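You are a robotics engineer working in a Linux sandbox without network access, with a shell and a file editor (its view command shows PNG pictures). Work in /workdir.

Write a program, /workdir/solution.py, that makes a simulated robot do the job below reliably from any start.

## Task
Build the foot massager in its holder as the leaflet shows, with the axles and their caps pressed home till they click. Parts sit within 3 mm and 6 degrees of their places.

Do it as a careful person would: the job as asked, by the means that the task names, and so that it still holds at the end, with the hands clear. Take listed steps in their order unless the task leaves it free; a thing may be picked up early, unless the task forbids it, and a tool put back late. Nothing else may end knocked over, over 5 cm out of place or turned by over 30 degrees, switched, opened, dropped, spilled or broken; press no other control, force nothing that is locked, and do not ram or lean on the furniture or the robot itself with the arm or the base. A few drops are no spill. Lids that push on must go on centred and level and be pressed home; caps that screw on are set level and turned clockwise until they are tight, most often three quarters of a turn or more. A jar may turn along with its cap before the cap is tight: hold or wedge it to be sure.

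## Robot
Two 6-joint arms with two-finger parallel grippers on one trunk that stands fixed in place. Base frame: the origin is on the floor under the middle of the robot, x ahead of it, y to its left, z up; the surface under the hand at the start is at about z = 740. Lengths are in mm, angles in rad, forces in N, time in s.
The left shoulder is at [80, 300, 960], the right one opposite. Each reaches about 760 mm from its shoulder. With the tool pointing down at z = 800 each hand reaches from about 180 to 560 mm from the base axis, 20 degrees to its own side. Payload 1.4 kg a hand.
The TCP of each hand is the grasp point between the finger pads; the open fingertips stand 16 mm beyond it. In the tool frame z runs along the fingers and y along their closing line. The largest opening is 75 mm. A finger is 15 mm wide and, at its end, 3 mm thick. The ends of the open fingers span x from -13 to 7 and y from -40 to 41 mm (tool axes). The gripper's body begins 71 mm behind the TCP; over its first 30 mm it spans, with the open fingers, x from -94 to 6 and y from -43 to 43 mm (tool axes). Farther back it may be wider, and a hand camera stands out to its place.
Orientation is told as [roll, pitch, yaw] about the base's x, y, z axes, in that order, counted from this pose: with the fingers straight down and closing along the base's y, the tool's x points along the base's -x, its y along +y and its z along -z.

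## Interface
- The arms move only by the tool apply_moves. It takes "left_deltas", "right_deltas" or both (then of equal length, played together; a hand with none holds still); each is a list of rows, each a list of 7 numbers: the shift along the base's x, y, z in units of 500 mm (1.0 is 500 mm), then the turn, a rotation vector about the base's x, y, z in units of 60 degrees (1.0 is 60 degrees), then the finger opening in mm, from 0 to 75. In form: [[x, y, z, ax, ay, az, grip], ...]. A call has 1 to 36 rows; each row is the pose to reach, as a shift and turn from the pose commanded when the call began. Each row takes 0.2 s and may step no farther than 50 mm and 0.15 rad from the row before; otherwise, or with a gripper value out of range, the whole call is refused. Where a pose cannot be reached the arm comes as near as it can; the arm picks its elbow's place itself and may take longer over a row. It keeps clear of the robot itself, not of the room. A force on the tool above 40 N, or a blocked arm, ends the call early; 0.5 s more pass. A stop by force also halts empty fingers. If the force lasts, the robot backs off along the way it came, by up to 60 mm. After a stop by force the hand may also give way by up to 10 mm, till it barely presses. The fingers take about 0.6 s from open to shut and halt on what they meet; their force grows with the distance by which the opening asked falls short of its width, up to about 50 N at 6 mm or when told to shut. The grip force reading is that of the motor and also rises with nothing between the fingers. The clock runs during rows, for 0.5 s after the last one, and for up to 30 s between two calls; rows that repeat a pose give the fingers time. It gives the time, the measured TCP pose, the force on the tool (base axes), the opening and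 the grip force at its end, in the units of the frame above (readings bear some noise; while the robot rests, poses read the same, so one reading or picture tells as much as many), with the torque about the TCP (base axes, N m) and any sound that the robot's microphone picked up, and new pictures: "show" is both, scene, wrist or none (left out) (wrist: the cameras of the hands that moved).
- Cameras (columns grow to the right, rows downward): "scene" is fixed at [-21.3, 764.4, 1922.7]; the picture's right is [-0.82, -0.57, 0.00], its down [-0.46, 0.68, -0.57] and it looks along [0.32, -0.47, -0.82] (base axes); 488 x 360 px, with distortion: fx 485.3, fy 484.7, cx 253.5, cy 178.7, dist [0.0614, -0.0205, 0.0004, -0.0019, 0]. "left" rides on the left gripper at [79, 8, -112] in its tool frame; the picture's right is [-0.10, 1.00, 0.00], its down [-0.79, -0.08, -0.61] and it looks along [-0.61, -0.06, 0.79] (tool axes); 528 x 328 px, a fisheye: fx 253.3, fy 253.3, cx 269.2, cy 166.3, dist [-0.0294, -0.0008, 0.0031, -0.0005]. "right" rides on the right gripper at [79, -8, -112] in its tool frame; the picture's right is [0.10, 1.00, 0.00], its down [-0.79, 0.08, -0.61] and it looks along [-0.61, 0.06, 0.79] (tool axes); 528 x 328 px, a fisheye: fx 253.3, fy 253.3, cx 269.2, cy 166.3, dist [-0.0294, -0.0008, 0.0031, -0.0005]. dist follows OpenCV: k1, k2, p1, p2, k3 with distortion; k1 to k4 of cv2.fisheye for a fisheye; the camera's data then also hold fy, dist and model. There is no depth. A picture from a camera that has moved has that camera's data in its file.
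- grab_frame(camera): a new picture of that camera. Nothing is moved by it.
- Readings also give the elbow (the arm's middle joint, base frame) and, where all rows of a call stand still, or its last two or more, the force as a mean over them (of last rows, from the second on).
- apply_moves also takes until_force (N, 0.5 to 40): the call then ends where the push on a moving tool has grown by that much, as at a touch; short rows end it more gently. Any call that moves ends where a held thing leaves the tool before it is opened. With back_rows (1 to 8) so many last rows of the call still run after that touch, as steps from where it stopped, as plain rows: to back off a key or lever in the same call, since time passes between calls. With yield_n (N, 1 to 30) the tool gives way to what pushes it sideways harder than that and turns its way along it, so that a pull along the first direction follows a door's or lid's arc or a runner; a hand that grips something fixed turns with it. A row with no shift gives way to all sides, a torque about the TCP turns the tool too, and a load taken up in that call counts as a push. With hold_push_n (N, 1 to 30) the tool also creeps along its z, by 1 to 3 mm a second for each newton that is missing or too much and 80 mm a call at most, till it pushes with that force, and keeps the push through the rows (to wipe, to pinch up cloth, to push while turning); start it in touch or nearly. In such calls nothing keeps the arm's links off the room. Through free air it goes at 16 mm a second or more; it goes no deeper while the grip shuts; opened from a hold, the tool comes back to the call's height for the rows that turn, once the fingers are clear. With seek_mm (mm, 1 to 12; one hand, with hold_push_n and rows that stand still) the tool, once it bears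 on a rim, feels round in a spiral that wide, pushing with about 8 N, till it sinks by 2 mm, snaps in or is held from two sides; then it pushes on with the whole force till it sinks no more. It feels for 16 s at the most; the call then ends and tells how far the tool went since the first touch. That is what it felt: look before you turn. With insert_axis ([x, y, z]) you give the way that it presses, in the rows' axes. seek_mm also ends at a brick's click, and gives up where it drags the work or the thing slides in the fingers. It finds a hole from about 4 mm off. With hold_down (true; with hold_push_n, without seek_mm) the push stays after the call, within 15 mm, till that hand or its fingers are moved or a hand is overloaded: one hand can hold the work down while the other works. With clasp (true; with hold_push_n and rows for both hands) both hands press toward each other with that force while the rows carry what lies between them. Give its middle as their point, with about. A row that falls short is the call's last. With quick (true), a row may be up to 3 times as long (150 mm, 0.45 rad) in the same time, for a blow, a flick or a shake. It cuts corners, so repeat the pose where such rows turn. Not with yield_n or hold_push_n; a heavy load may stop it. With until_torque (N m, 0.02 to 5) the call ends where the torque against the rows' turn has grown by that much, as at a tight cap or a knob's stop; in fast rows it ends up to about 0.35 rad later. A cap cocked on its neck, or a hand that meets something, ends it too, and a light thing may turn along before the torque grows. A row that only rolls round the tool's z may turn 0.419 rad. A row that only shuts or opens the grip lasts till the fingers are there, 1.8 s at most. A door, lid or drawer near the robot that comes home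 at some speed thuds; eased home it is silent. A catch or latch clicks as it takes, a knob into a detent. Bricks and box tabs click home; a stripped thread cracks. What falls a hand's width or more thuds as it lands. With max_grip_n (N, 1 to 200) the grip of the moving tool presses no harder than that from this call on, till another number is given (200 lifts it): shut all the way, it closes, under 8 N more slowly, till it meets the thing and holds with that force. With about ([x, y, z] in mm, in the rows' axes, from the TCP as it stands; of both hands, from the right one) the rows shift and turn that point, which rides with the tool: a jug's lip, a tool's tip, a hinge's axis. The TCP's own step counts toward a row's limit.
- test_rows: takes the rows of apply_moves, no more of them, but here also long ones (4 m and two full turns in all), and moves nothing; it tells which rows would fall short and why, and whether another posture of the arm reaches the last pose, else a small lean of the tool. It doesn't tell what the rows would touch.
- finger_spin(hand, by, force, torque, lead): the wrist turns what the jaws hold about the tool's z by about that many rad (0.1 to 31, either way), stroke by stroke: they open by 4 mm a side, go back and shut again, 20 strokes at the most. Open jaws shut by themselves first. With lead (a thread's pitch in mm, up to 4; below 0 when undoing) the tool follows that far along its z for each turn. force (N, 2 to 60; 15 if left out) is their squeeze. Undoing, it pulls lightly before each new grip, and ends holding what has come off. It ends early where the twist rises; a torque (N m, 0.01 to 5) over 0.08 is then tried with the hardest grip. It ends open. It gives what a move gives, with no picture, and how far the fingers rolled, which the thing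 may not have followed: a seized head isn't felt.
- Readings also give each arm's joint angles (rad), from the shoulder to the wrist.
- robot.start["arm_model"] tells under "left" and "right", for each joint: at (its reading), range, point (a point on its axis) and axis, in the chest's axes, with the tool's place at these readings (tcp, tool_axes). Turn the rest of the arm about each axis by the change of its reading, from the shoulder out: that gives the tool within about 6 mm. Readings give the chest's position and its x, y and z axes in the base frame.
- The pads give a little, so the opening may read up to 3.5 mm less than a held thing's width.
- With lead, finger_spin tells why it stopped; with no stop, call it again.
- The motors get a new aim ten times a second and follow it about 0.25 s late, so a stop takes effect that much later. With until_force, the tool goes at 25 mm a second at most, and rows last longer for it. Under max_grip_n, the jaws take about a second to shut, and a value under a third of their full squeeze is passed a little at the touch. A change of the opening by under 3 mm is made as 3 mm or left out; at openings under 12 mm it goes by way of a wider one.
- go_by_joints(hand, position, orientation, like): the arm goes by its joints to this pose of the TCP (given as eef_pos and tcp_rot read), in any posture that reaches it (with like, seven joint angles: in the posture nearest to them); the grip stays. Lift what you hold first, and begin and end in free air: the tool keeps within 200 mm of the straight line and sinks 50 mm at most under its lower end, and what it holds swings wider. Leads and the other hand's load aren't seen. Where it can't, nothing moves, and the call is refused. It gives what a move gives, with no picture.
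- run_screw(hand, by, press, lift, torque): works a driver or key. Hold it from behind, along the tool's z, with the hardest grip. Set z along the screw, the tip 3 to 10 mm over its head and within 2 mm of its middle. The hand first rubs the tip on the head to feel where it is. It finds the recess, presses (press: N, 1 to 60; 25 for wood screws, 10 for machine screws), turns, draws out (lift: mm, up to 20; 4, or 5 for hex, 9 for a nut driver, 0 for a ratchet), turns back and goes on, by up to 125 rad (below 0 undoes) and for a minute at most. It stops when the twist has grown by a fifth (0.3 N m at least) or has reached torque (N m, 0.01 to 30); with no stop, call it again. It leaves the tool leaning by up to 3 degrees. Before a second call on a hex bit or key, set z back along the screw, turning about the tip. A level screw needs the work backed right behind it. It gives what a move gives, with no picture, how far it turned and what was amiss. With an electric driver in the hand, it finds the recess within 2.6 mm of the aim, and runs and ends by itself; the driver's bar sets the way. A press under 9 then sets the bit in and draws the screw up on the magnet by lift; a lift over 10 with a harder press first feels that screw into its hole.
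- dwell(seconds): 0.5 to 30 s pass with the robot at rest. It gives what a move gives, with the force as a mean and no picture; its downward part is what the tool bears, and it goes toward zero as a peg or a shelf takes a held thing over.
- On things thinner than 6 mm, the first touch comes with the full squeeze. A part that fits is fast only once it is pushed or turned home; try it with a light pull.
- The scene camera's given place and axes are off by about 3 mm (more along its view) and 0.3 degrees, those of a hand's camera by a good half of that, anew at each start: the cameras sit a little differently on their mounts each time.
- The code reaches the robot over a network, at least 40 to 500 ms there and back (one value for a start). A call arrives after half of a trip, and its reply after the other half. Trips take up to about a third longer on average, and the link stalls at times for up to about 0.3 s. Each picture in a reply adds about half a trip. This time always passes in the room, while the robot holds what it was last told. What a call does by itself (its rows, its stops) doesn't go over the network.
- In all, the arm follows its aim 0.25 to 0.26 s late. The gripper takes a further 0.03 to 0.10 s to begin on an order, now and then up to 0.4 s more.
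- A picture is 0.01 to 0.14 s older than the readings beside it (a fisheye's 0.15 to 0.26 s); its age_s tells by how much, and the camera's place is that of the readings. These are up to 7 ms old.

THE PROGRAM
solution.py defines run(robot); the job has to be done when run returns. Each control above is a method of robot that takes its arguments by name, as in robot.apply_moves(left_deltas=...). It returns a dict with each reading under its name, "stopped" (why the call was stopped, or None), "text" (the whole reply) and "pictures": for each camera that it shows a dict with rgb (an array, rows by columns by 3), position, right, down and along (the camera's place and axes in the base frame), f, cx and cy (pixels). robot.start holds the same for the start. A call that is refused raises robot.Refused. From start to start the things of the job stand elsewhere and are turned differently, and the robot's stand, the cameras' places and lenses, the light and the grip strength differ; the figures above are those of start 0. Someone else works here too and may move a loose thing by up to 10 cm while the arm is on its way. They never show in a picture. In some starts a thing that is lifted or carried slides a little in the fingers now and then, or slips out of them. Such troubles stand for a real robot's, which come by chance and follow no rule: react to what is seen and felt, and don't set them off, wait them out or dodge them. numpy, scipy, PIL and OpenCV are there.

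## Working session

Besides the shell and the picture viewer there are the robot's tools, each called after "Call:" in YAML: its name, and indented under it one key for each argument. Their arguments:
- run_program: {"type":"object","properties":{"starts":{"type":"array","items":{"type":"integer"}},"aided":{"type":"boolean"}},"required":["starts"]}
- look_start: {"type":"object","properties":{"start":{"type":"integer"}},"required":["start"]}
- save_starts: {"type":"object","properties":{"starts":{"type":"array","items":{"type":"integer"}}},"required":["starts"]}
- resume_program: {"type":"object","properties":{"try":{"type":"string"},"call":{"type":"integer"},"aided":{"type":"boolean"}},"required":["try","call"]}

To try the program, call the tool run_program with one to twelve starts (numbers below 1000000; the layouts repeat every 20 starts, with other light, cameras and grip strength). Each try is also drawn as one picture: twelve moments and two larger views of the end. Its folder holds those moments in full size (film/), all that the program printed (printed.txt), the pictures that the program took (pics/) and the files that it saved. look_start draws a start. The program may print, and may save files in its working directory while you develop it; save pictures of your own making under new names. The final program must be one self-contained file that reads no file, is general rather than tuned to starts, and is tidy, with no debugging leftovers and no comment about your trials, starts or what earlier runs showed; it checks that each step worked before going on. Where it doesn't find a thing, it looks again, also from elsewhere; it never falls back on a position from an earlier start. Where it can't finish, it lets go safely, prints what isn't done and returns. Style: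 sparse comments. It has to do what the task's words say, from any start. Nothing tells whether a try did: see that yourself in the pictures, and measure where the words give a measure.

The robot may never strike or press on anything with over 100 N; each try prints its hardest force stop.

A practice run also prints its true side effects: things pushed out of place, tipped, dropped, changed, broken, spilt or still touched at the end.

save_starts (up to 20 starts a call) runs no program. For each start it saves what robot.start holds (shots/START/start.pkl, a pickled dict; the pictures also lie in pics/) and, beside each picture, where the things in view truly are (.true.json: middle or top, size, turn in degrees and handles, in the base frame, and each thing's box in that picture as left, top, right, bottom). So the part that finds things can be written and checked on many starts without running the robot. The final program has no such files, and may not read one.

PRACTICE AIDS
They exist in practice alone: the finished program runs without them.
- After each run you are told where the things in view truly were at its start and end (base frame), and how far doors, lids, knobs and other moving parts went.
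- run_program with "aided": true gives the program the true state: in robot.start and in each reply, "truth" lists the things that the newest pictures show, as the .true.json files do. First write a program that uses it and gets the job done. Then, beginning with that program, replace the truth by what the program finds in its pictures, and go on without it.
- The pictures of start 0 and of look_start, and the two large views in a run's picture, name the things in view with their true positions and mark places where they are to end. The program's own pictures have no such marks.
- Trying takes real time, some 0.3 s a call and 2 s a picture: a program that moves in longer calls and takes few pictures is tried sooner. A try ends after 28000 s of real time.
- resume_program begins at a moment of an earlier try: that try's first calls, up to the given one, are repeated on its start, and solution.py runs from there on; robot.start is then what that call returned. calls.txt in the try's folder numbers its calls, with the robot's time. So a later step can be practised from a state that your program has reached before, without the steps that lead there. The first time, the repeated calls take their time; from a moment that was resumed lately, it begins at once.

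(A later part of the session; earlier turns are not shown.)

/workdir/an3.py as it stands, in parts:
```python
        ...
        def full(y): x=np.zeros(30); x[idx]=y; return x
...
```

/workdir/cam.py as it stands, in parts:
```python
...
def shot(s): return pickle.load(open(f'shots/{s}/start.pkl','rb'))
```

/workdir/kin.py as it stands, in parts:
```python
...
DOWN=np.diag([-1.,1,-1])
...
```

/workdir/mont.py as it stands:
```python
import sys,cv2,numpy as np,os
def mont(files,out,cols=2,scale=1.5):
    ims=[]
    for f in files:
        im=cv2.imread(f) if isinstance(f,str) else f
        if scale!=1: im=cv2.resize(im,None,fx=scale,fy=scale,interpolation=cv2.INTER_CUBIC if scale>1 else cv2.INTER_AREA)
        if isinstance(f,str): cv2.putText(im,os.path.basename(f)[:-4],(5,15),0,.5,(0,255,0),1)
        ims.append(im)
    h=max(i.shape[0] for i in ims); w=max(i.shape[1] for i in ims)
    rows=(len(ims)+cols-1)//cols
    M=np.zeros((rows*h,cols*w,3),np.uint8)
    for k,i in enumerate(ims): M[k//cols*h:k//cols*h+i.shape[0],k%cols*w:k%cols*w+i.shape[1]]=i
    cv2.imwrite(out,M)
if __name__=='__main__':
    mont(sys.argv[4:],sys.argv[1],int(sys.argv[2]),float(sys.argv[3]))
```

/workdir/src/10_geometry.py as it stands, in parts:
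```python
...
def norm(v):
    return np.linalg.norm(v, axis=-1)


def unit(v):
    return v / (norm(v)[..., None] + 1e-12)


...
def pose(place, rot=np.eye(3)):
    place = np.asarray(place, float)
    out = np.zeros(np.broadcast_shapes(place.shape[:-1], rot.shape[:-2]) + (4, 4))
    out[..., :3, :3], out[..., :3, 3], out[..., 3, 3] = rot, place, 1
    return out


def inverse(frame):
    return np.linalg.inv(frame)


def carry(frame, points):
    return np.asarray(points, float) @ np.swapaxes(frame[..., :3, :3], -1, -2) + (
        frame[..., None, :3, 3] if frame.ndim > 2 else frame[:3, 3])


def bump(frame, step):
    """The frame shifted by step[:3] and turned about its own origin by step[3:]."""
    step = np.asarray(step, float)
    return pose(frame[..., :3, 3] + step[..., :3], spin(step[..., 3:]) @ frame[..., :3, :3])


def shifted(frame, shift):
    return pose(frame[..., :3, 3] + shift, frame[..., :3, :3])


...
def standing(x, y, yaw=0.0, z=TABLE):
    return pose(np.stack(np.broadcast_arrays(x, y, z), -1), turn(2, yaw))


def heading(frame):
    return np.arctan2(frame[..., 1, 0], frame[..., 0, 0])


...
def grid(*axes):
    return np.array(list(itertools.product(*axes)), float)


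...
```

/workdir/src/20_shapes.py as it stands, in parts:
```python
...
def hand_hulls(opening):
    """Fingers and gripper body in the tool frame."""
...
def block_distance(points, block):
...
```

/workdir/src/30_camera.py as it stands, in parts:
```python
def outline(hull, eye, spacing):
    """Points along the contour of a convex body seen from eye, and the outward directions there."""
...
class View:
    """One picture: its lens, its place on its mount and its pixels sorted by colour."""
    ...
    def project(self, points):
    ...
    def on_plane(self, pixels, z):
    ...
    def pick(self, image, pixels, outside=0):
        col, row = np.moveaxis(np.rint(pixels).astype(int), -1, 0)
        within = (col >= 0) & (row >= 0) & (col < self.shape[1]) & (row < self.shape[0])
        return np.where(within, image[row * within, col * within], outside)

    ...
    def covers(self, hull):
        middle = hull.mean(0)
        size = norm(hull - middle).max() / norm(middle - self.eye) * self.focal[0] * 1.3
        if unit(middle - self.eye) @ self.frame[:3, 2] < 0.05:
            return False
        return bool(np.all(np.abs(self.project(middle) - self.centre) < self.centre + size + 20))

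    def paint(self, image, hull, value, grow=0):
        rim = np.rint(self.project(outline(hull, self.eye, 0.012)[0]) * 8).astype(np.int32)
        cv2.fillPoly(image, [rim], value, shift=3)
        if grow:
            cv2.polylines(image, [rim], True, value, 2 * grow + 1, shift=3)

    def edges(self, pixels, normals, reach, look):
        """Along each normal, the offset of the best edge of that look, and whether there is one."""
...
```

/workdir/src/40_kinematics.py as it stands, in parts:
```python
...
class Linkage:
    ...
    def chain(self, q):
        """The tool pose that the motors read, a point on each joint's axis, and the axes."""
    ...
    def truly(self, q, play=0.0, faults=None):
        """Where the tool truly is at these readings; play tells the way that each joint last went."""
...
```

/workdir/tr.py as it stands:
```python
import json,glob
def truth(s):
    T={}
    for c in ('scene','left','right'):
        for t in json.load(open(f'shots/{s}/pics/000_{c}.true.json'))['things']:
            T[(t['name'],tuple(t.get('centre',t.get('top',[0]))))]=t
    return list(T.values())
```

View /workdir/v/a.png

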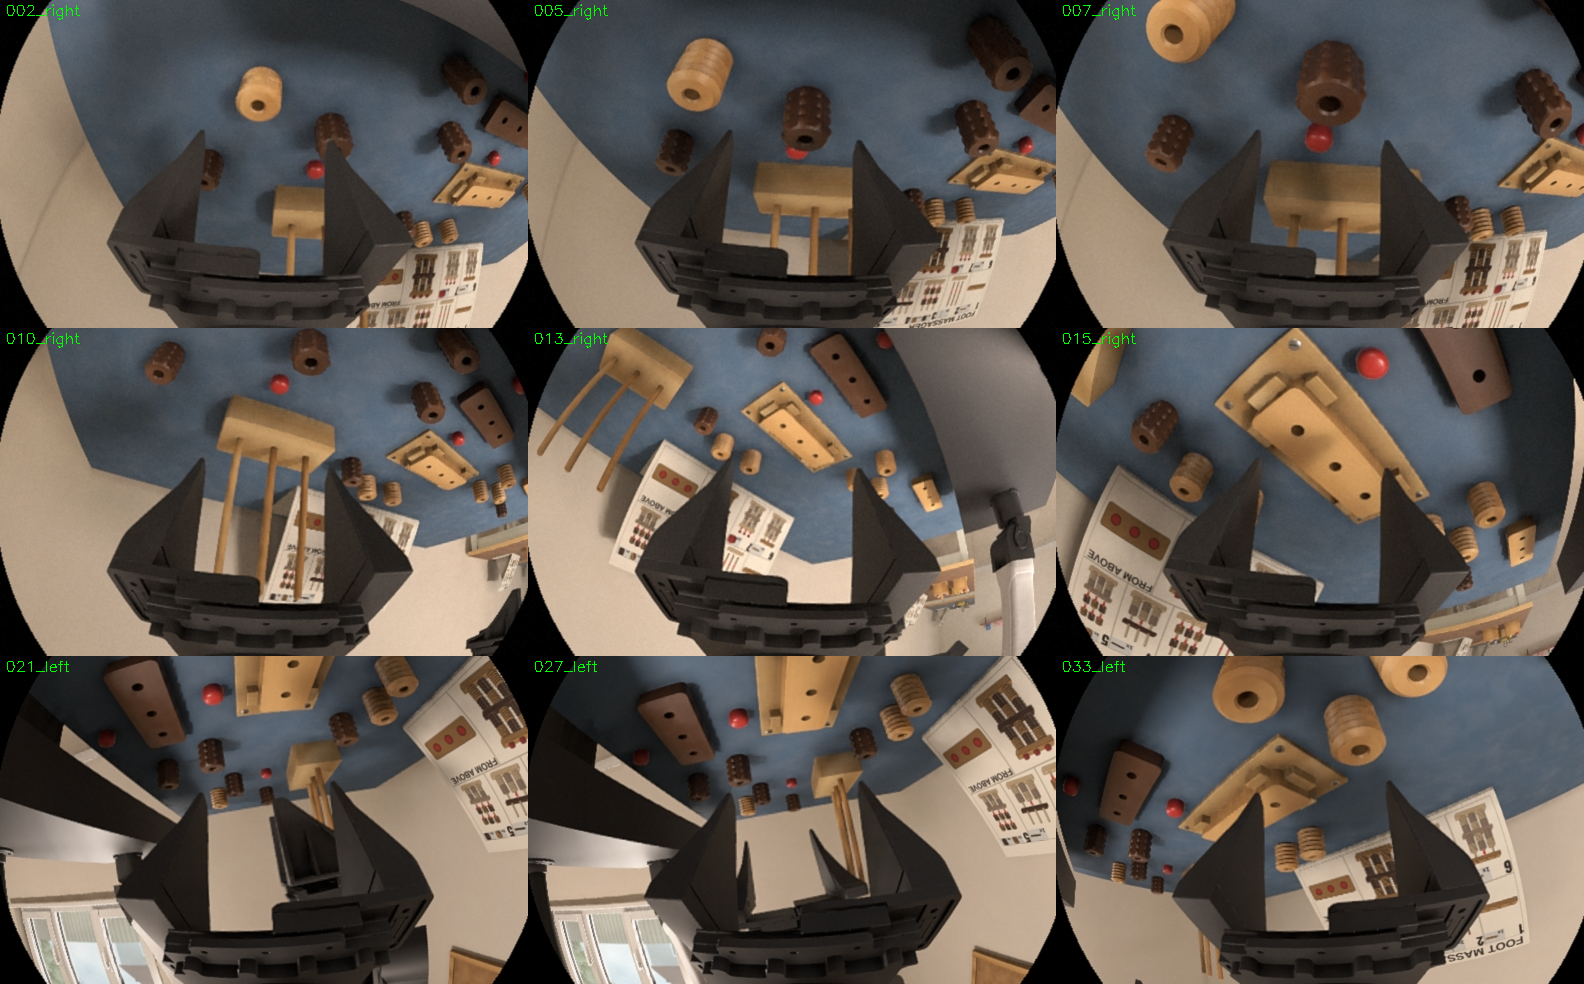

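```bash
cd /workdir && cat > src/50_map.py <<'EOF'
def lever(arm):
    """Carries a step (shift, turn) of a body over to a point of it that lies arm away."""
    out = np.eye(6)
    out[:3, 3:] = np.cross(arm, np.eye(3))
    return out


def search(score, covariance, first=3000):
    """The step with the best score, by rounds of ever narrower draws."""
    draw = np.random.default_rng(1)
    root = np.linalg.cholesky(covariance + 1e-12 * np.eye(len(covariance)))
    steps = np.zeros((1, len(root)))
    for count, scale in ((first, 1.2), (600, 0.35), (400, 0.18), (300, 0.09), (200, 0.05)):
        tries = steps[draw.integers(len(steps), size=count)] + scale * draw.normal(size=(count, len(root)))
        steps = np.vstack([steps, tries])
        worth = score(steps @ root.T) - 0.004 * norm(steps) ** 2
        steps = steps[np.argsort(-worth)[:12]]
    return root @ steps[0], worth.max()


class Thing:
    """A rigid body whose pose is kept relative to its parent: the room, another thing or a hand."""

    def __init__(self, kind, local, parent=None):
        self.kind, self.local, self.parent = kind, local, parent
        self.index, self.shade, self.support, self.clash, self.seen = None, 0.0, 0.0, 0.0, 0

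    @property
    def frame(self):
        return self.parent.frame @ self.local if self.parent else self.local

    @property
    def place(self):
        return self.frame[:3, 3]

    def hulls(self):
        frame = self.frame
        return [carry(frame, hull) for hull in self.kind.hulls]

    def nudge(self, step):
        self.local = bump(self.local, step)

    def slope(self, size):
        rows = np.eye(size)[self.index]
        if self.parent:
            base = self.parent.frame
            rows = np.kron(np.eye(2), base[:3, :3]) @ rows + lever(self.place - base[:3, 3]) @ self.parent.slope(size)
        return rows


class Map:
    """The things, the scene camera and the faults of the arms, estimated together from outlines in pictures."""

    def __init__(self):
        self.bodies, self.things, self.arms, self.doubt = [], [], [], np.zeros((0, 0))

    def add(self, body, spread):
        body.index = len(self.doubt) + np.arange(len(spread))
        self.doubt = np.pad(self.doubt, (0, len(spread)))
        self.loosen(body, spread)
        self.bodies.append(body)
        if getattr(body, "kind", None):
            self.things.append(body)
        return body

    def remove(self, thing):
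        keep = np.setdiff1d(np.arange(len(self.doubt)), thing.index)
        self.doubt = self.doubt[np.ix_(keep, keep)]
        self.bodies.remove(thing)
        self.things.remove(thing)
        for body in self.bodies:
            body.index = np.searchsorted(keep, body.index)

    def loosen(self, body, spread):
        self.doubt[body.index, body.index] += np.square(spread)

    def fade(self, index, share):
        self.doubt[index] *= share
        self.doubt[:, index] *= share

    def put(self, thing, parent, local, spread):
        thing.parent, thing.local = parent, local
        self.fade(thing.index, 0)
        self.loosen(thing, spread)

    def hand_over(self, thing, parent):
        size, frame = len(self.doubt), thing.frame
        before = thing.slope(size)
        thing.parent, thing.local = parent, inverse(parent.frame) @ frame if parent else frame
        after = thing.slope(size)
        own = after[:, thing.index].copy()
        after[:, thing.index] = 0
        change = np.eye(size)
        change[thing.index] = own.T @ (before - after)
        self.doubt = change @ self.doubt @ change.T

    def of(self, family):
        return [thing for thing in self.things if thing.kind.family == family]

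    def relative(self, body, other):
        """How the pose of body as seen from other depends on the estimate."""
        size = len(self.doubt)
        return body.slope(size) - lever(body.frame[:3, 3] - other.frame[:3, 3]) @ other.slope(size)

    def nudge(self, step):
        for body in self.bodies:
            body.nudge(step[body.index])

    def stage(self, view):
        """Draws what the view should show: how many bodies cover each pixel, and where the robot hides them."""
        view.frame = view.mount.frame @ view.offset
        view.things = [thing for thing in self.things if view.covers(thing.hulls()[0])]
        view.crowd, view.robot = np.zeros((2,) + view.shape, np.uint8)
        for thing in view.things:
            for hull in thing.hulls() if thing.kind is not LEAFLET else ():
                layer = np.zeros(view.shape, np.uint8)
                view.paint(layer, hull, 1)
                view.crowd += layer
        for arm in self.arms:
            for hull in arm.hulls(arm is view.mount):
                if view.covers(hull):
                    view.paint(view.robot, hull, 1, grow=2)

    def contour(self, view, thing):
        """Points of the thing's outline and holes that are open to view, with their outward directions."""
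        frame, held = thing.frame, thing.parent is view.mount
        parts = [(hull, thing.kind.colour) for hull in thing.hulls()]
        if unit(view.eye - thing.place) @ frame[:3, 2] > 0.35:
            parts += [(carry(frame, hole), "hole") for hole in thing.kind.holes]
        for hull, look in parts:
            points, outward = outline(hull, view.eye, (1.5 if look == "hole" else 3.0) / view.focal[0])
            pixels = view.project(points)
            normals = unit(view.project(points + 0.1 * outward) - pixels)
            inner, outer = pixels - 2 * normals, pixels + 2.5 * normals
            clear = view.pick(view.valid, inner) & view.pick(view.valid, outer) > 0
            clear &= held | (view.pick(view.robot, pixels) == 0)
            if look == "hole":
                clear &= (held | (view.pick(view.crowd, pixels) <= len(thing.kind.hulls))) & (np.ptp(pixels) > 0)
                clear &= np.ptp(pixels, axis=0).max() > 6
            else:
                clear &= (view.pick(view.crowd, outer) == 0) & (view.pick(view.crowd, inner) <= 1)
            if clear.sum() > 3:
                yield look, points[clear], outward[clear], pixels[clear], normals[clear]

    def register(self, view):
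        """A first, rough turn and shift of a camera whose pose is too vague for outlines to be traced."""
        things = [thing for thing in view.things if thing.parent not in self.arms and thing.kind is not LEAFLET]
        if not things:
            return None
        anchor = min(things, key=lambda thing: np.trace(self.doubt[np.ix_(thing.index, thing.index)]))
        rows = self.relative(view.mount, anchor) if anchor.seen else view.mount.slope(len(self.doubt))
        vague = rows @ self.doubt @ rows.T
        if np.trace(vague[3:, 3:]) < 0.012 ** 2:
            return None
        inner, outer = [], []
        for thing in things:
            if thing.kind is not AXLE:
                points, outward = outline(thing.hulls()[0], view.eye, 0.04)
                margin = min(0.02 * norm(thing.place - view.eye), thing.kind.block[1] / 2)
                inner.append(points - margin * outward)
                outer.append(points + margin * outward)
        if not inner:
            return None
        inner, outer = np.vstack(inner), np.vstack(outer)
        image = cv2.GaussianBlur(view.wood.astype(np.float32) - view.blue, (0, 0), 2.5)
        mount = view.mount.frame

        def score(steps):
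            back = mount @ inverse(bump(mount, steps))
            within, beside = (view.pick(image, view.project(carry(back, points))) for points in (inner, outer))
            return (np.minimum(within, 0) + np.maximum(within, 0) * np.maximum(-beside, 0) * 2).mean(1)

        step, _ = search(score, vague)
        return rows, step

    def trace(self, view, thing, doubt, slack):
        """The offsets of the thing's edges in the view from where they are expected, and their slopes."""
        rows = self.relative(thing, view.mount)
        vague = rows @ doubt @ rows.T
        slopes, offsets, count = [], [], 0
        for look, points, outward, pixels, normals in self.contour(view, thing):
            pull = np.stack([((view.project(points + 0.1 * way) - pixels) * normals).sum(1) * 10
                             for way in np.eye(3)], 1)
            slope = np.c_[pull, np.cross(points - thing.place, pull)]
            reach = min(2.5 * np.sqrt(np.einsum("ni,ij,nj->n", slope, vague, slope).mean()) + slack, 14)
            offset, found = view.edges(pixels, normals, reach, look)
            slopes.append(np.c_[slope, np.eye(2)[int(look == "hole")] + 0 * pixels][found])
            offsets.append(offset[found])
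            count += len(found)
        return (rows, np.vstack(slopes), np.concatenate(offsets), count) if count else None

    def fit(self, views):
        size = len(self.doubt)
        prior, doubt, total = self.doubt, self.doubt, np.zeros(size)
        for view in views:
            self.stage(view)
            rough = self.register(view) if view.mount in self.arms else None
            if rough:
                rows, step = rough
                gain = doubt @ rows.T @ inverse(rows @ doubt @ rows.T + np.diag([4, 4, 4, 1e-4, 1e-4, 1e-4]) / 100)
                self.nudge(gain @ step)
                total = total + gain @ step
                doubt = doubt - 0.9 * gain @ rows @ doubt
        for slack in (3.0, 3.0, 2.2, 1.8):
            traces = []
            for view in views:
                self.stage(view)
                traces += [(view, thing, self.trace(view, thing, doubt, slack)) for thing in view.things]
            traces = [(view, thing, *found) for view, thing, found in traces if found and len(found[2]) > 3]
            step = np.zeros(size)
            for scale in (2 * slack, slack, slack / 2, slack / 3):
                info, pull = np.zeros((size, size)), np.zeros(size)
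                for view, thing, rows, slope, offset, _ in traces:
                    weight = 4 / (1 + ((offset - slope[:, :6] @ (rows @ step)) / scale) ** 2) ** 2
                    a, b = slope.T * weight @ slope, slope.T * weight @ offset
                    pixel = norm(thing.place - view.eye) / view.focal[0]
                    shift = np.hypot(0.12, 0.2 * pixel)
                    flaws = np.r_[np.full(3, shift), np.full(3, shift / max(thing.kind.block)), 0.4, 0.5]
                    share = np.eye(8) - a @ inverse(a + np.diag(flaws ** -2.0))
                    used = np.flatnonzero(rows.any(0))
                    info[np.ix_(used, used)] += rows[:, used].T @ (share @ a)[:6, :6] @ rows[:, used]
                    pull += rows.T @ (share @ b)[:6]
                doubt = np.linalg.solve(np.eye(size) + prior @ info, prior)
                step = doubt @ (pull + info @ total) - total
            self.nudge(step)
            total += step
        self.doubt = (doubt + doubt.T) / 2
        for thing in self.things:
            thing.support, thing.clash = 0.0, 0.0
        for view, thing, rows, slope, offset, count in traces:
            close = np.sum(np.abs(offset - slope[:, :6] @ (rows @ step)) < 1.3)
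            thing.support = max(thing.support, close / max(count, 12))
        for view in views:
            self.stage(view)
            for thing in view.things:
                self.judge(view, thing)

    def judge(self, view, thing):
        """Notes how far the picture gainsays the thing, and whether it is of light or dark wood."""
        points, outward = outline(thing.hulls()[0], view.eye, 2.0 / view.focal[0])
        pixel = norm(thing.place - view.eye) / view.focal[0]
        inner = view.project(points - min(2.5 * pixel, thing.kind.block[1]) * outward)
        clear = (view.pick(view.valid, inner) > 0) & ((view.pick(view.robot, inner) == 0) | (thing.parent is view.mount))
        if clear.sum() < max(8, 0.3 * len(clear)):
            return
        thing.clash = max(thing.clash, view.pick(view.blue, inner[clear]).mean())
        if thing.support > 0.4:
            thing.seen += 1
        if thing.kind.family in SHADES and not thing.parent and thing.support > 0.4:
            middle = view.project(thing.place + thing.kind.height * 0.75 * thing.frame[:3, 2])
            inner, outer = (inner[clear] + middle) / 2, view.project(points + 12 * outward)
            own = view.pick(view.light, inner)[(view.pick(view.wood, inner) > 0) & (view.pick(view.crowd, inner) == 1)]
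            cloth = view.pick(view.light, outer)[view.pick(view.blue, outer) > 0]
            if len(own) > 5 and len(cloth) > 5:
                thing.shade += np.clip(np.log(np.percentile(own, 70) / np.percentile(cloth, 70) / 1.15), -0.3, 0.3)
                thing.kind = SHADES[thing.kind.family][int(thing.shade > 0)]

    def detect(self, view, kind, rests, least):
        """Adds the things of this kind that lie in the view in one of these resting poses and are not known yet."""
        self.stage(view)
        known = cv2.dilate(view.crowd, np.ones((3, 3), np.uint8))
        for leaflet in self.of("leaflet"):
            view.paint(known, leaflet.hulls()[0], 1)
        own = view.red if kind is CAP else view.wood & ~view.red
        free = own & (known == 0)
        _, labels = cv2.connectedComponents(cv2.morphologyEx(free.astype(np.uint8), cv2.MORPH_OPEN, np.ones((3, 3))))
        middle, found = kind.hulls[0].mean(0), []
        for label in range(1, labels.max() + 1):
            pixels = np.argwhere(labels == label)[:, ::-1]
            spots = view.on_plane(pixels, TABLE + middle[2])
            near = (spots[:, 0] > 140) & (spots[:, 0] < 760) & (np.abs(spots[:, 1]) < 760)
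            near &= unit(view.eye - spots)[:, 2] > 0.45
            if near.sum() > 8:
                found += self.match(view, kind, rests, pixels[near], spots[near].mean(0), free, least)
        added = []
        for worth, frame in sorted(found, key=lambda entry: -entry[0]):
            core = carry(frame, middle + (kind.hulls[0][::3] - middle) * 0.7)
            if all(block_distance(carry(inverse(other.frame), core), other.kind.block).min() > 0
                   for other in self.things if other.parent not in self.arms):
                added.append(self.add(Thing(kind, frame), [6, 6, 0.15, 0.002, 0.002, 0.06]))
        return added

    @staticmethod
    def match(view, kind, rests, pixels, spot, free, least):
        middle, found = kind.hulls[0].mean(0), []
        for rest in rests:
            centre = carry(rest, middle)
            frame = shifted(rest, np.r_[spot[:2] - centre[:2], TABLE])
            points, outward = outline(carry(frame, kind.hulls[0]), view.eye, 0.004)
            rim = view.project(points)
            normals = unit(view.project(points + 0.1 * outward) - rim)
            area = cv2.contourArea(rim.astype(np.float32))
            if len(pixels) < 0.35 * area:
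                continue
            some = np.linspace(0, len(rim), 32, endpoint=False).astype(int)
            rim, normals = rim[some] - view.project(carry(frame, middle)), normals[some]
            margin = max(1.5, 0.07 * np.sqrt(area))
            tries = pixels[(pixels % int(margin / 1.4) == 0).all(1)]
            inner, outer = tries[:, None] + rim - margin * normals, tries[:, None] + rim + margin * normals
            worth = (view.pick(free, inner) * (0.3 + 0.7 * view.pick(view.blue, outer))
                     - 1.5 * view.pick(view.blue, inner) - view.pick(view.blue, tries[:, None] + rim / 2)).mean(1)
            while len(worth) and worth.max() > least:
                best = tries[worth.argmax()]
                at = view.on_plane(best, TABLE + centre[2])
                found.append((worth.max(), shifted(rest, np.r_[at[:2] - centre[:2], TABLE])))
                worth[norm(tries - best) < 0.6 * np.sqrt(area)] = 0
        return found

    def find_leaflet(self, view, holder):
        self.stage(view)
        foot, side = np.linspace(-200, 200, 21), np.linspace(10, 90, 5)
        inner = np.vstack([grid((7,), foot, (0,)), grid(side, (-205, 205), (0,))]) @ LEAFLET_SLOPE.T
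        outer = np.vstack([grid((-8,), foot, (0,)), grid(side, (-220, 220), (0,)) @ LEAFLET_SLOPE.T])
        white, blue = (cv2.GaussianBlur(mask.astype(np.float32), (0, 0), 1.2) for mask in (view.white, view.blue))
        guess = np.array([holder.place[0] + 225, holder.place[1], 0])

        def score(steps):
            frames = standing(*(guess + steps).T)
            within, beside = (view.project(carry(frames, points)) for points in (inner, outer))
            return (view.pick(white, within) * (0.3 + 0.7 * view.pick(blue, beside)) - view.pick(blue, within)).mean(1)

        step, worth = search(score, np.diag([35.0, 70.0, 0.12]) ** 2, 12000)
        if worth > 0.5:
            return self.add(Thing(LEAFLET, standing(*(guess + step))), [6, 8, 0.5, 0.002, 0.015, 0.03])
        return None
EOF
cat > build.py <<'EOF'
import glob,sys
def source(upto='99'):
    return '\n\n\n'.join(open(f).read().strip('\n') for f in sorted(glob.glob('/workdir/src/*.py')) if f.split('/')[-1][:2]<=upto)+'\n'
if __name__=='__main__':
    s=source()
    for extra in sys.argv[1:]: s+='\n\n'+open(extra).read()
    open('/workdir/solution.py','w').write(s)
    compile(s,'solution.py','exec')
    open('/workdir/lib.py','w').write(source())
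    print(len(s.split('\n')),'lines')
EOF
python3 - <<'EOF'
import sys; sys.path.insert(0,'/workdir')
from cam import *
for s in (0,1,2,3,7,12):
    st=shot(s); p=st['pictures']['scene']; print(s,p['position'],p['along'],st['chest position'],st['chest axes'])
print(st['arm_model']['left'])
EOF
```

```text
0 [ -21.3  764.4 1922.7] [ 0.3249 -0.4723 -0.8194] [0.0, 0.0, 960.0] [[1.0, -0.0004, 0.0], [0.0004, 1.0, 0.0], [0.0, 0.0, 1.0]]
1 [ 203.4 -614.9 1425.8] [ 0.2477  0.6958 -0.6742] [0.1, -0.1, 959.9] [[1.0, -0.0004, 0.0], [0.0004, 1.0, 0.0], [0.0, 0.0, 1.0]]
2 [  84.8 -278.5 1775. ] [ 0.2425  0.3199 -0.9159] [0.0, -0.1, 960.2] [[1.0, -0.0004, 0.0], [0.0004, 1.0, 0.0], [0.0, 0.0, 1.0]]
3 [ 107.9  691.6 1441.6] [ 0.2503 -0.7228 -0.6441] [0.0, 0.1, 959.9] [[1.0, -0.0004, 0.0], [0.0004, 1.0, 0.0], [0.0, 0.0, 1.0]]
7 [-324.8  789.3 2286.9] [ 0.461  -0.3859 -0.7991] [-0.1, 0.0, 960.1] [[1.0, -0.0004, 0.0], [0.0004, 1.0, 0.0], [0.0, 0.0, 1.0]]
12 [ 316.8 -336.5 1827.8] [ 0.1588  0.2788 -0.9471] [0.1, -0.1, 960.1] [[1.0, -0.0004, 0.0], [0.0004, 1.0, 0.0], [0.0, 0.0, 1.0]]
{'at': [0.46007, 0.12863, 0.0, 1.61251, 1.38282, 1.5619, 0.44995], 'range': [[-2.58309, 3.01942], [-1.53589, 2.05949], [0.0, 0.0], [0.03491, 3.05433], [-1.53589, 1.53589], [0.03491, 3.10669], [-2.05949, 2.05949]], 'point': [[60.0, 300.0, -40.9], [77.9, 291.1, 0.0], [77.9, 291.1, 0.0], [108.3, 276.1, 261.8], [333.7, 164.3, 279.4], [370.3, 146.2, 206.1], [335.3, 163.2, 170.1]], 'axis': [[0.0, 0.0, -1.0], [0.444, 0.896, 0.0], [0.0, 0.0, 0.0], [0.444, 0.896, 0.0], [0.444, 0.896, 0.0], [0.8959, -0.4439, 0.0176], [-0.0118, 0.0158, 0.9998]], 'slides': [False, False, False, False, False, False, False], 'tcp': [292.9, 161.6, 38.6], 'tool_axes': [[-0.9999, 0.0101, -0.012], [0.0103, 0.9998, -0.0157], [0.0118, -0.0158, -0.9998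]]}
```

```bash
cd /workdir && cat > src/60_arm.py <<'EOF'
FRICTION = np.array([0.005, 0.018, 0.017, 0.021, 0.017, 0.016])
WOBBLE = np.array([0.9, 0.9, 0.9, 0.003, 0.003, 0.003])


def camera_frame(picture):
    axes = np.array([picture["right"], picture["down"], picture["along"]], float).T
    return pose(picture["position"], Rotation.from_matrix(axes).as_matrix())


class Arm(Linkage):
    """One arm: its readings, and where its hand truly is."""

    def __init__(self, side, start):
        super().__init__(-1 if side == "left" else 1)
        self.side, self.index, self.load = side, None, None
        self.play, self.wobble = np.zeros(6), np.zeros(6)
        self.read(start)
        self.grip = 75.0
        self.camera = inverse(self.reading) @ camera_frame(start["pictures"][side])

    def read(self, reply):
        side = self.side
        self.reading = pose(reply[side + "_eef_pos"], Rotation.from_euler("xyz", reply[side + "_tcp_rot"]).as_matrix() @ DOWN)
        self.q = np.delete(reply[side + "_joint angles"], 2)
        self.width = reply[side + "_gripper_width"]
        self.nudge(np.zeros(len(self.faults) + 6))

    def nudge(self, step):
        self.faults, self.wobble = self.faults + step[:-6], self.wobble + step[-6:]
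        self.frame = bump(self.truly(self.q, self.play), self.wobble)
        self.rates = None

    def slope(self, size):
        if self.rates is None:
            tries = self.truly(self.q, self.play, self.faults + np.diag(FAULT_SPREAD) * 0.01)
            self.rates = np.c_[gap(tries, self.truly(self.q, self.play)).T / (FAULT_SPREAD * 0.01), np.eye(6)]
        rows = np.zeros((6, size))
        rows[:, self.index] = self.rates
        return rows

    def hulls(self, from_hand):
        """What of the arm may hide things in a picture."""
        hulls = [carry(self.frame, hull) for hull in hand_hulls(self.width)]
        if not from_hand:
            cube = grid(*[(-36, 36)] * 3)
            joints = [*self.chain(self.q)[1][1:5], carry(self.frame, [-44, 0, -100])]
            hulls += [np.vstack([a + cube, b + cube]) for a, b in zip(joints, joints[1:])]
            hulls.append(carry(self.frame, grid((0, 105), (-22, 22), (-140, -105))))
        return hulls
EOF
cat > dbg.py <<'EOF'
import sys,pickle,json,time,importlib,types
import numpy as np, cv2
import build
L=types.ModuleType('lib'); sys.modules['lib']=L
exec(compile(build.source(),'lib.py','exec'),L.__dict__); open('/workdir/lib.py','w').write(build.source())
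from lib import *
from mont import mont
from tr import truth
np.set_printoptions(precision=2,suppress=True,linewidth=200)
def shot(s): return pickle.load(open(f'/workdir/shots/{s}/start.pkl','rb'))
def overlay(M,view,k=2,arms=True):
    M.stage(view)
    im=cv2.resize(np.clip(view.rgb[...,::-1],0,255).astype(np.uint8),None,fx=k,fy=k,interpolation=cv2.INTER_CUBIC)
    def poly(h,c):
        p=view.project(outline(h,view.eye,0.005)[0]); cv2.polylines(im,[np.rint(((p+.5)*k-.5)*8).astype(np.int32)],True,c,1,cv2.LINE_AA,3)
    for t in view.things:
        c=(0,255,0) if t.kind in (RIBBED,END) else (255,255,0) if t.kind in (KNOBBED,RAIL) else (255,0,255)
        if t.clash>.15: c=(0,0,255)
        for h in t.hulls()+[carry(t.frame,h) for h in t.kind.holes]: poly(h,c)
    if arms:
        cs,_=cv2.findContours(cv2.resize(view.robot,None,fx=k,fy=k,interpolation=0),cv2.RETR_LIST,cv2.CHAIN_APPROX_SIMPLE); cv2.drawContours(im,cs,-1,(0,200,255),1)
    return im
def masks(view):
    im=np.zeros(view.shape+(3,),np.uint8); im[view.blue]=(200,80,0); im[view.white]=(255,255,255); im[view.wood]=(0,160,200); im[view.red]=(0,0,255); return im
def setup(st):
    M=Map(); A={s:Arm(s,st) for s in ('left','right')}
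    for a in A.values(): M.add(a,np.r_[FAULT_SPREAD,WOBBLE]); M.arms.append(a)
    S=M.add(Thing(None,camera_frame(st['pictures']['scene'])),[4,4,4,.006,.006,.006])
    return M,A,S
def rests(kind):
    if kind is HOLDER: return standing(0,0,np.radians([86,90,94]),0)
    if kind.family in('board','stand'): return standing(0,0,np.radians(np.arange(0,180,5)),0)
    return [np.eye(4)]
EOF
cat > t1.py <<'EOF'
from dbg import *
ims=[]
for s in map(int,sys.argv[1:]):
    st=shot(s); M,A,S=setup(st); t0=time.time()
    v=View(st['pictures']['scene'],S,np.eye(4))
    for kind,least in((HOLDER,.5),(STAND,.55),(END,.6),(RIBBED,.55),(CAP,.5)):
        new=M.detect(v,kind,rests(kind),least)
        if kind is HOLDER and new: M.find_leaflet(v,new[0])
        if new: M.fit([v])
    T=truth(s); out=[]
    for t in T:
        if 'axle' in t['name']: continue
        d=[norm(x.place[:2]-t['centre'][:2]) for x in M.things]
        if not d: continue
        x=M.things[np.argmin(d)]
        out.append('%.0f%s'%(min(d),'' if x.kind.name==t['name'] else '!'))
    print(s,'%.1fs'%(time.time()-t0),{f:len(M.of(f)) for f in list(STOCK)+['leaflet']},' '.join(out))
    for l in M.of('leaflet'): print('   leaflet',l.place-M.of('holder')[0].place,np.degrees(heading(l.frame)))
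    ims.append(overlay(M,v,1))
    if len(sys.argv)<5: ims[-1]=overlay(M,v,2); ims.append(cv2.resize(masks(v),None,fx=2,fy=2,interpolation=0))
mont(ims,'v/a.png',2 if len(sys.argv)<5 else 4,1)
EOF
python3 t1.py 1 2
```

```text
1 1.4s {'holder': 1, 'stand': 1, 'board': 2, 'roller': 5, 'cap': 2, 'leaflet': 1} 2 138! 3 74! 2! 102 2 109! 2 137! 2 190! 131! 3
   leaflet [228.33  54.97   0.04] -1.1149977914457792
2 1.3s {'holder': 1, 'stand': 1, 'board': 2, 'roller': 6, 'cap': 0, 'leaflet': 1} 4 162! 7 79! 5 132! 5 126! 6 76! 7 127! 5 5
   leaflet [231.32  44.88   0.08] 2.651273483555142
```

View /workdir/v/a.png

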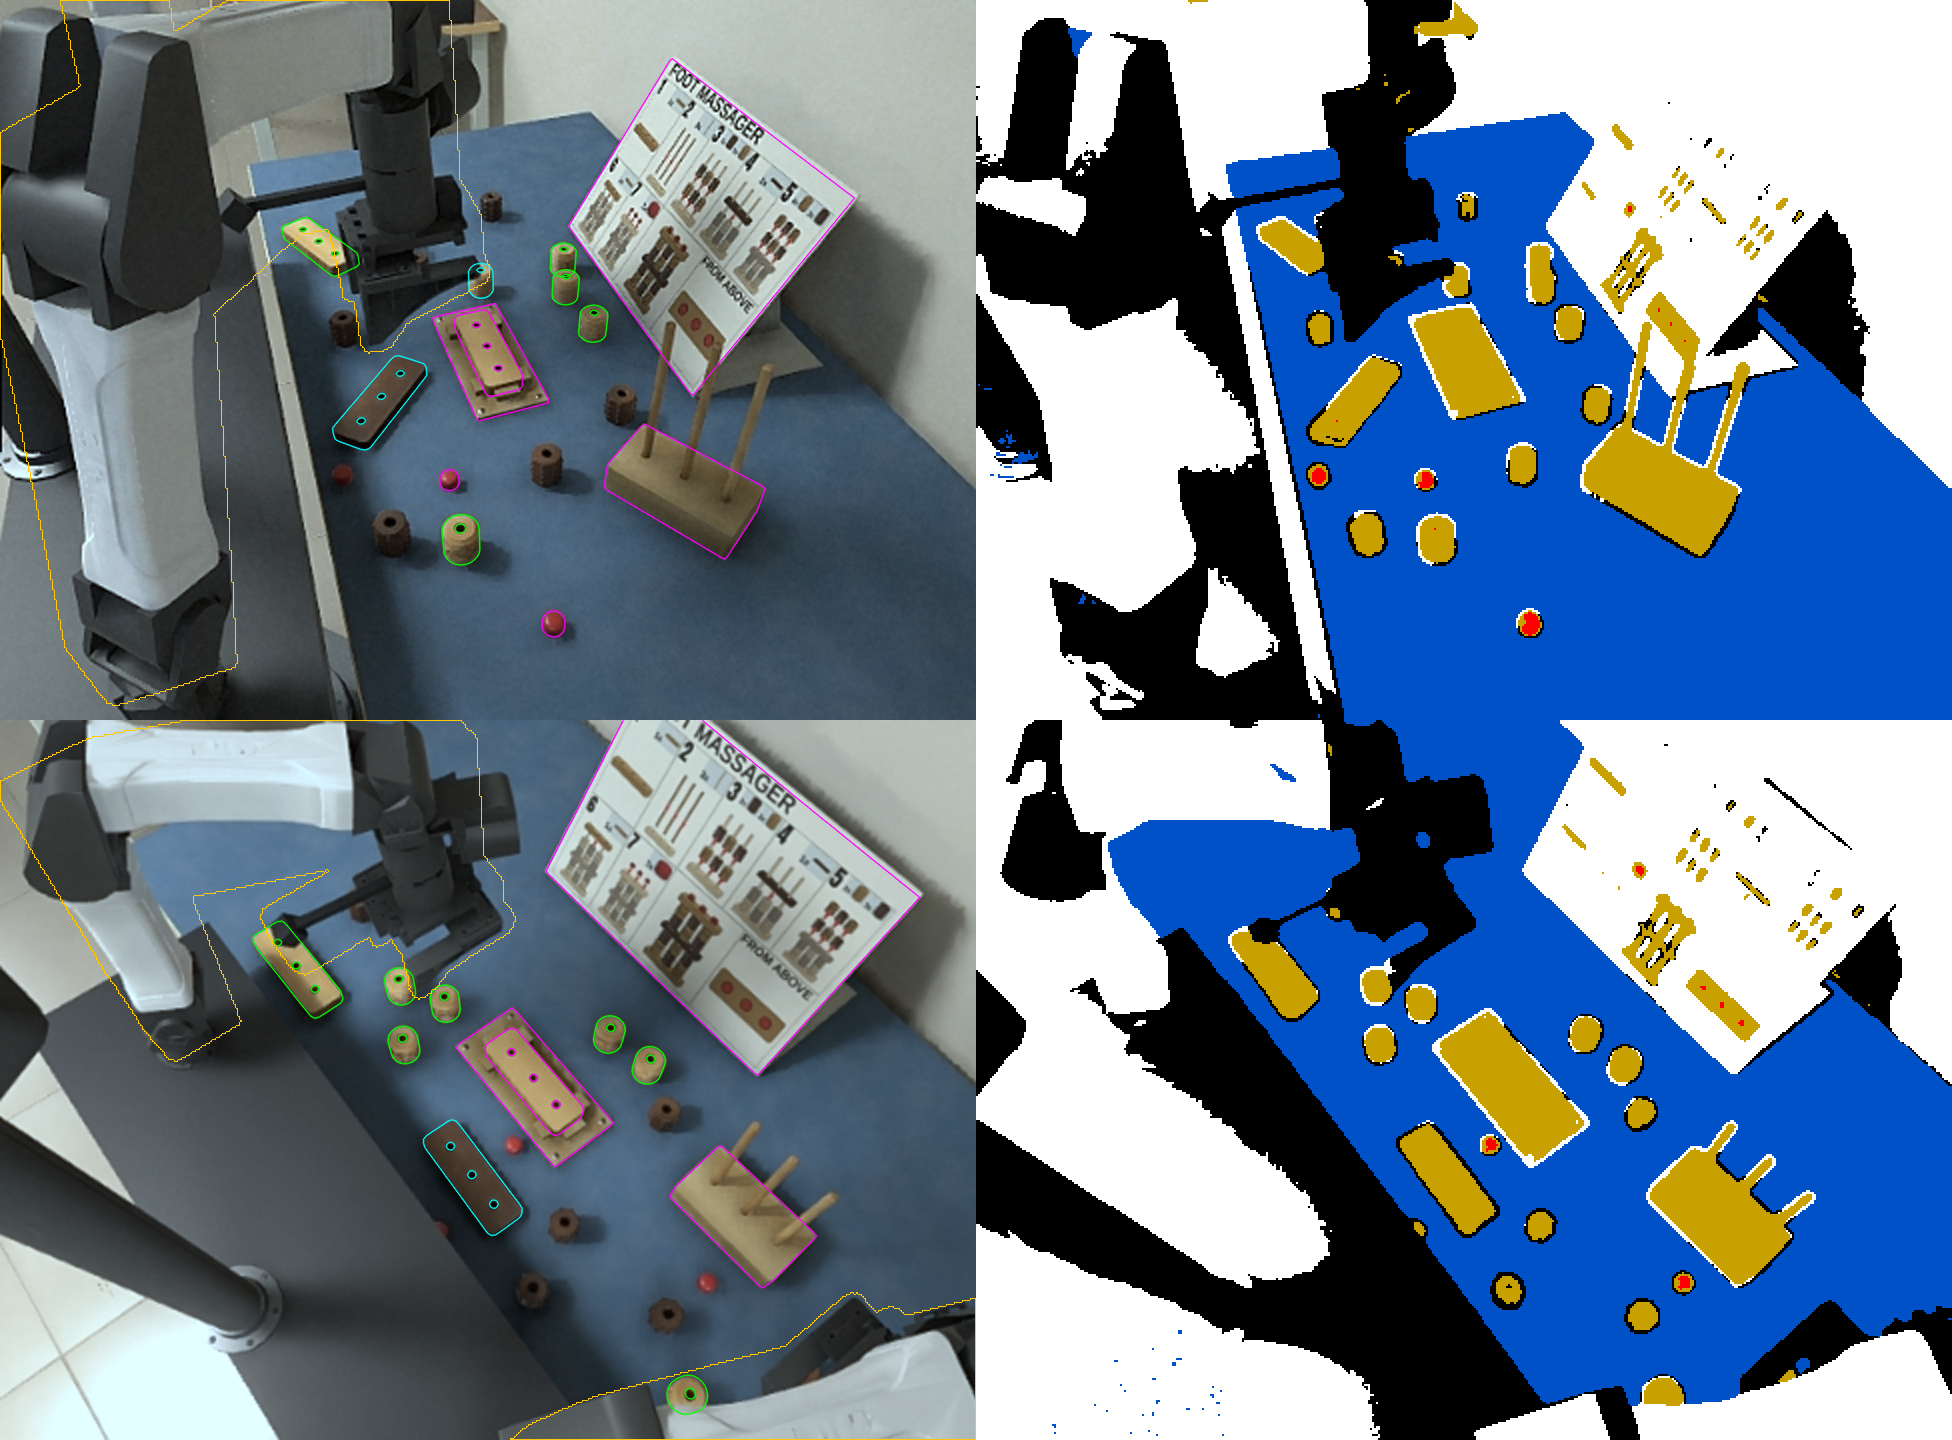

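```bash
cd /workdir && cat > t2.py <<'EOF'
from dbg import *
for s in range(20):
  st=shot(s); line=[]
  for c in ('scene','left','right'):
    M,A,S=setup(st)
    v=View(st['pictures'][c],S,np.eye(4))
    r,g,b=cv2.split(cv2.GaussianBlur(v.rgb,(0,0),.7)); red=(r-g)/(r+g+12); warm=(r-b)/(r+b+12)
    kn=[]
    for t in json.load(open(f'shots/{s}/pics/000_{c}.true.json'))['things']:
        if t['name'] in('knobbed roller','middle rail') and c=='scene':
            x0,y0,x1,y1=map(int,t['box']); m=v.wood[y0:y1,x0:x1]
            if m.sum()>20: kn.append((np.percentile(red[y0:y1,x0:x1][m],50),np.percentile(red[y0:y1,x0:x1][m],95)))
    n,lab,stt,cen=cv2.connectedComponentsWithStats(((red>.2)&v.wood).astype(np.uint8))
    caps=sorted([(red[lab==i].max(),stt[i,4]) for i in range(1,n) if stt[i,4]>8],reverse=True)[:4]
    line.append((('kn %.2f %.2f '%tuple(np.max(kn,0))) if kn else '')+' '.join('%.2f/%d'%x for x in caps))
  print(s,' | '.join(line))
EOF
python3 t2.py
```

```text
Traceback (most recent call last):
  File "/workdir/t2.py", line 11, in <module>
    x0,y0,x1,y1=map(int,t['box']); m=v.wood[y0:y1,x0:x1]
                        ~^^^^^^^
KeyError: 'box'
```

```bash
cd /workdir && python3 -c "
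import json; print(json.load(open('shots/1/pics/000_scene.true.json'))['things'][0])"
```

```text
{'name': 'ribbed roller', 'centre': [584.0, 97.0, 761.0], 'size': [38.0, 36.0, 42.0], 'yaw': 13.0, 'tilt': 0, 'foot_top_z': [740.0, 782.0], 'box': [289, 153, 304, 171]}
```

```bash
cd /workdir && sed -i "s/and c=='scene':/and c=='scene' and 'box' in t:/" t2.py && python3 t2.py
```

```text
0 kn 0.12 0.17 0.43/46 0.41/45 0.40/30 0.36/27 | 0.45/114 0.44/127 0.28/18 | 0.45/155 0.43/77 0.41/73 0.35/17
1 kn 0.10 0.16 0.45/69 0.44/75 0.43/108 0.34/21 | 0.43/133 0.43/103 0.38/48 0.28/12 | 0.47/174 0.46/126 0.46/196 0.39/38
2 kn 0.11 0.24 0.43/69 0.41/59 0.36/26 0.36/35 | 0.48/160 0.45/152 0.42/65 0.38/37 | 0.46/99 0.44/133 0.42/71 0.32/14
3 kn 0.12 0.16 0.43/61 0.41/41 0.39/49 0.34/18 | 0.45/159 0.40/69 0.37/42 | 0.46/148 0.42/62 0.33/17 0.28/13
4 kn 0.14 0.19 0.50/138 0.48/67 0.47/63 0.39/10 | 0.44/84 0.44/78 0.43/73 0.39/66 | 0.45/112 0.45/179 0.45/111 0.41/16
5 kn 0.13 0.21 0.41/79 0.37/26 0.37/31 0.36/26 | 0.43/88 0.41/39 0.36/25 0.29/9 | 0.44/386 0.34/26 0.31/40 0.29/20
6 kn 0.12 0.20 0.43/43 0.42/45 0.40/38 0.35/22 | 0.42/55 0.41/52 0.39/31 0.28/18 | 0.46/119 0.44/143 0.42/42 0.35/11
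7 kn 0.12 0.18 0.34/13 0.28/12 0.28/9 | 0.45/93 0.43/60 0.41/62 0.23/9 | 0.45/147 0.45/121 0.45/105 0.27/10
8 kn 0.12 0.15 0.38/19 0.36/31 0.31/17 0.31/16 | 0.40/60 0.39/56 0.39/46 0.36/37 | 0.44/141 0.38/36 0.37/35 0.35/22
9 kn 0.14 0.18 0.48/172 0.48/141 0.46/98 0.39/30 | 0.44/84 0.41/35 0.41/43 0.39/83 | 0.49/165 0.47/144 0.46/96 0.35/18
10 kn 0.13 0.22 0.41/41 0.40/35 0.38/36 0.33/9 | 0.46/158 0.42/58 0.38/32 0.38/53 | 0.44/113 0.42/65 0.35/17 0.31/10
11 kn 0.13 0.16 0.40/39 0.39/37 0.37/33 0.34/15 | 0.47/112 0.46/128 0.45/117 0.37/24 | 0.41/66 0.41/59 0.39/46 0.36/10
12 kn 0.12 0.22 0.42/34 0.42/35 0.40/31 0.34/15 | 0.41/44 0.40/49 0.40/41 0.30/15 | 0.46/126 0.45/103 0.44/84 0.26/11
13 kn 0.13 0.22 0.42/42 0.42/49 0.38/41 0.34/18 | 0.45/129 0.41/49 0.39/47 0.27/12 | 0.47/131 0.47/95 0.43/50 0.36/18
14 kn 0.12 0.18 0.42/45 0.41/45 0.41/42 0.37/28 | 0.46/96 0.45/85 0.41/52 0.39/74 | 0.44/138 0.43/91 0.43/106 0.35/24
15 kn 0.11 0.21 0.43/68 0.41/52 0.41/56 0.36/39 | 0.44/109 0.43/78 0.42/80 0.39/38 | 0.45/97 0.42/59 0.40/54 0.32/9
16 kn 0.16 0.20 0.49/77 0.47/74 0.46/82 0.40/20 | 0.50/77 0.49/65 0.45/84 0.36/23 | 0.47/137 0.46/173 0.42/67 0.37/15
17 kn 0.14 0.21 0.45/83 0.44/69 0.44/82 0.38/64 | 0.46/144 0.45/122 0.44/82 0.37/34 | 0.45/149 0.45/134 0.45/165 0.36/28
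18 kn 0.12 0.19 0.45/150 0.43/122 0.43/99 0.36/35 | 0.46/87 0.42/49 0.40/53 0.37/16 | 0.45/173 0.41/44 0.40/44 0.40/45
19 kn 0.16 0.20 0.45/85 0.45/114 0.44/87 0.36/24 | 0.44/81 0.42/67 0.39/49 0.37/17 | 0.45/148 0.45/126 0.44/102 0.32/47
```

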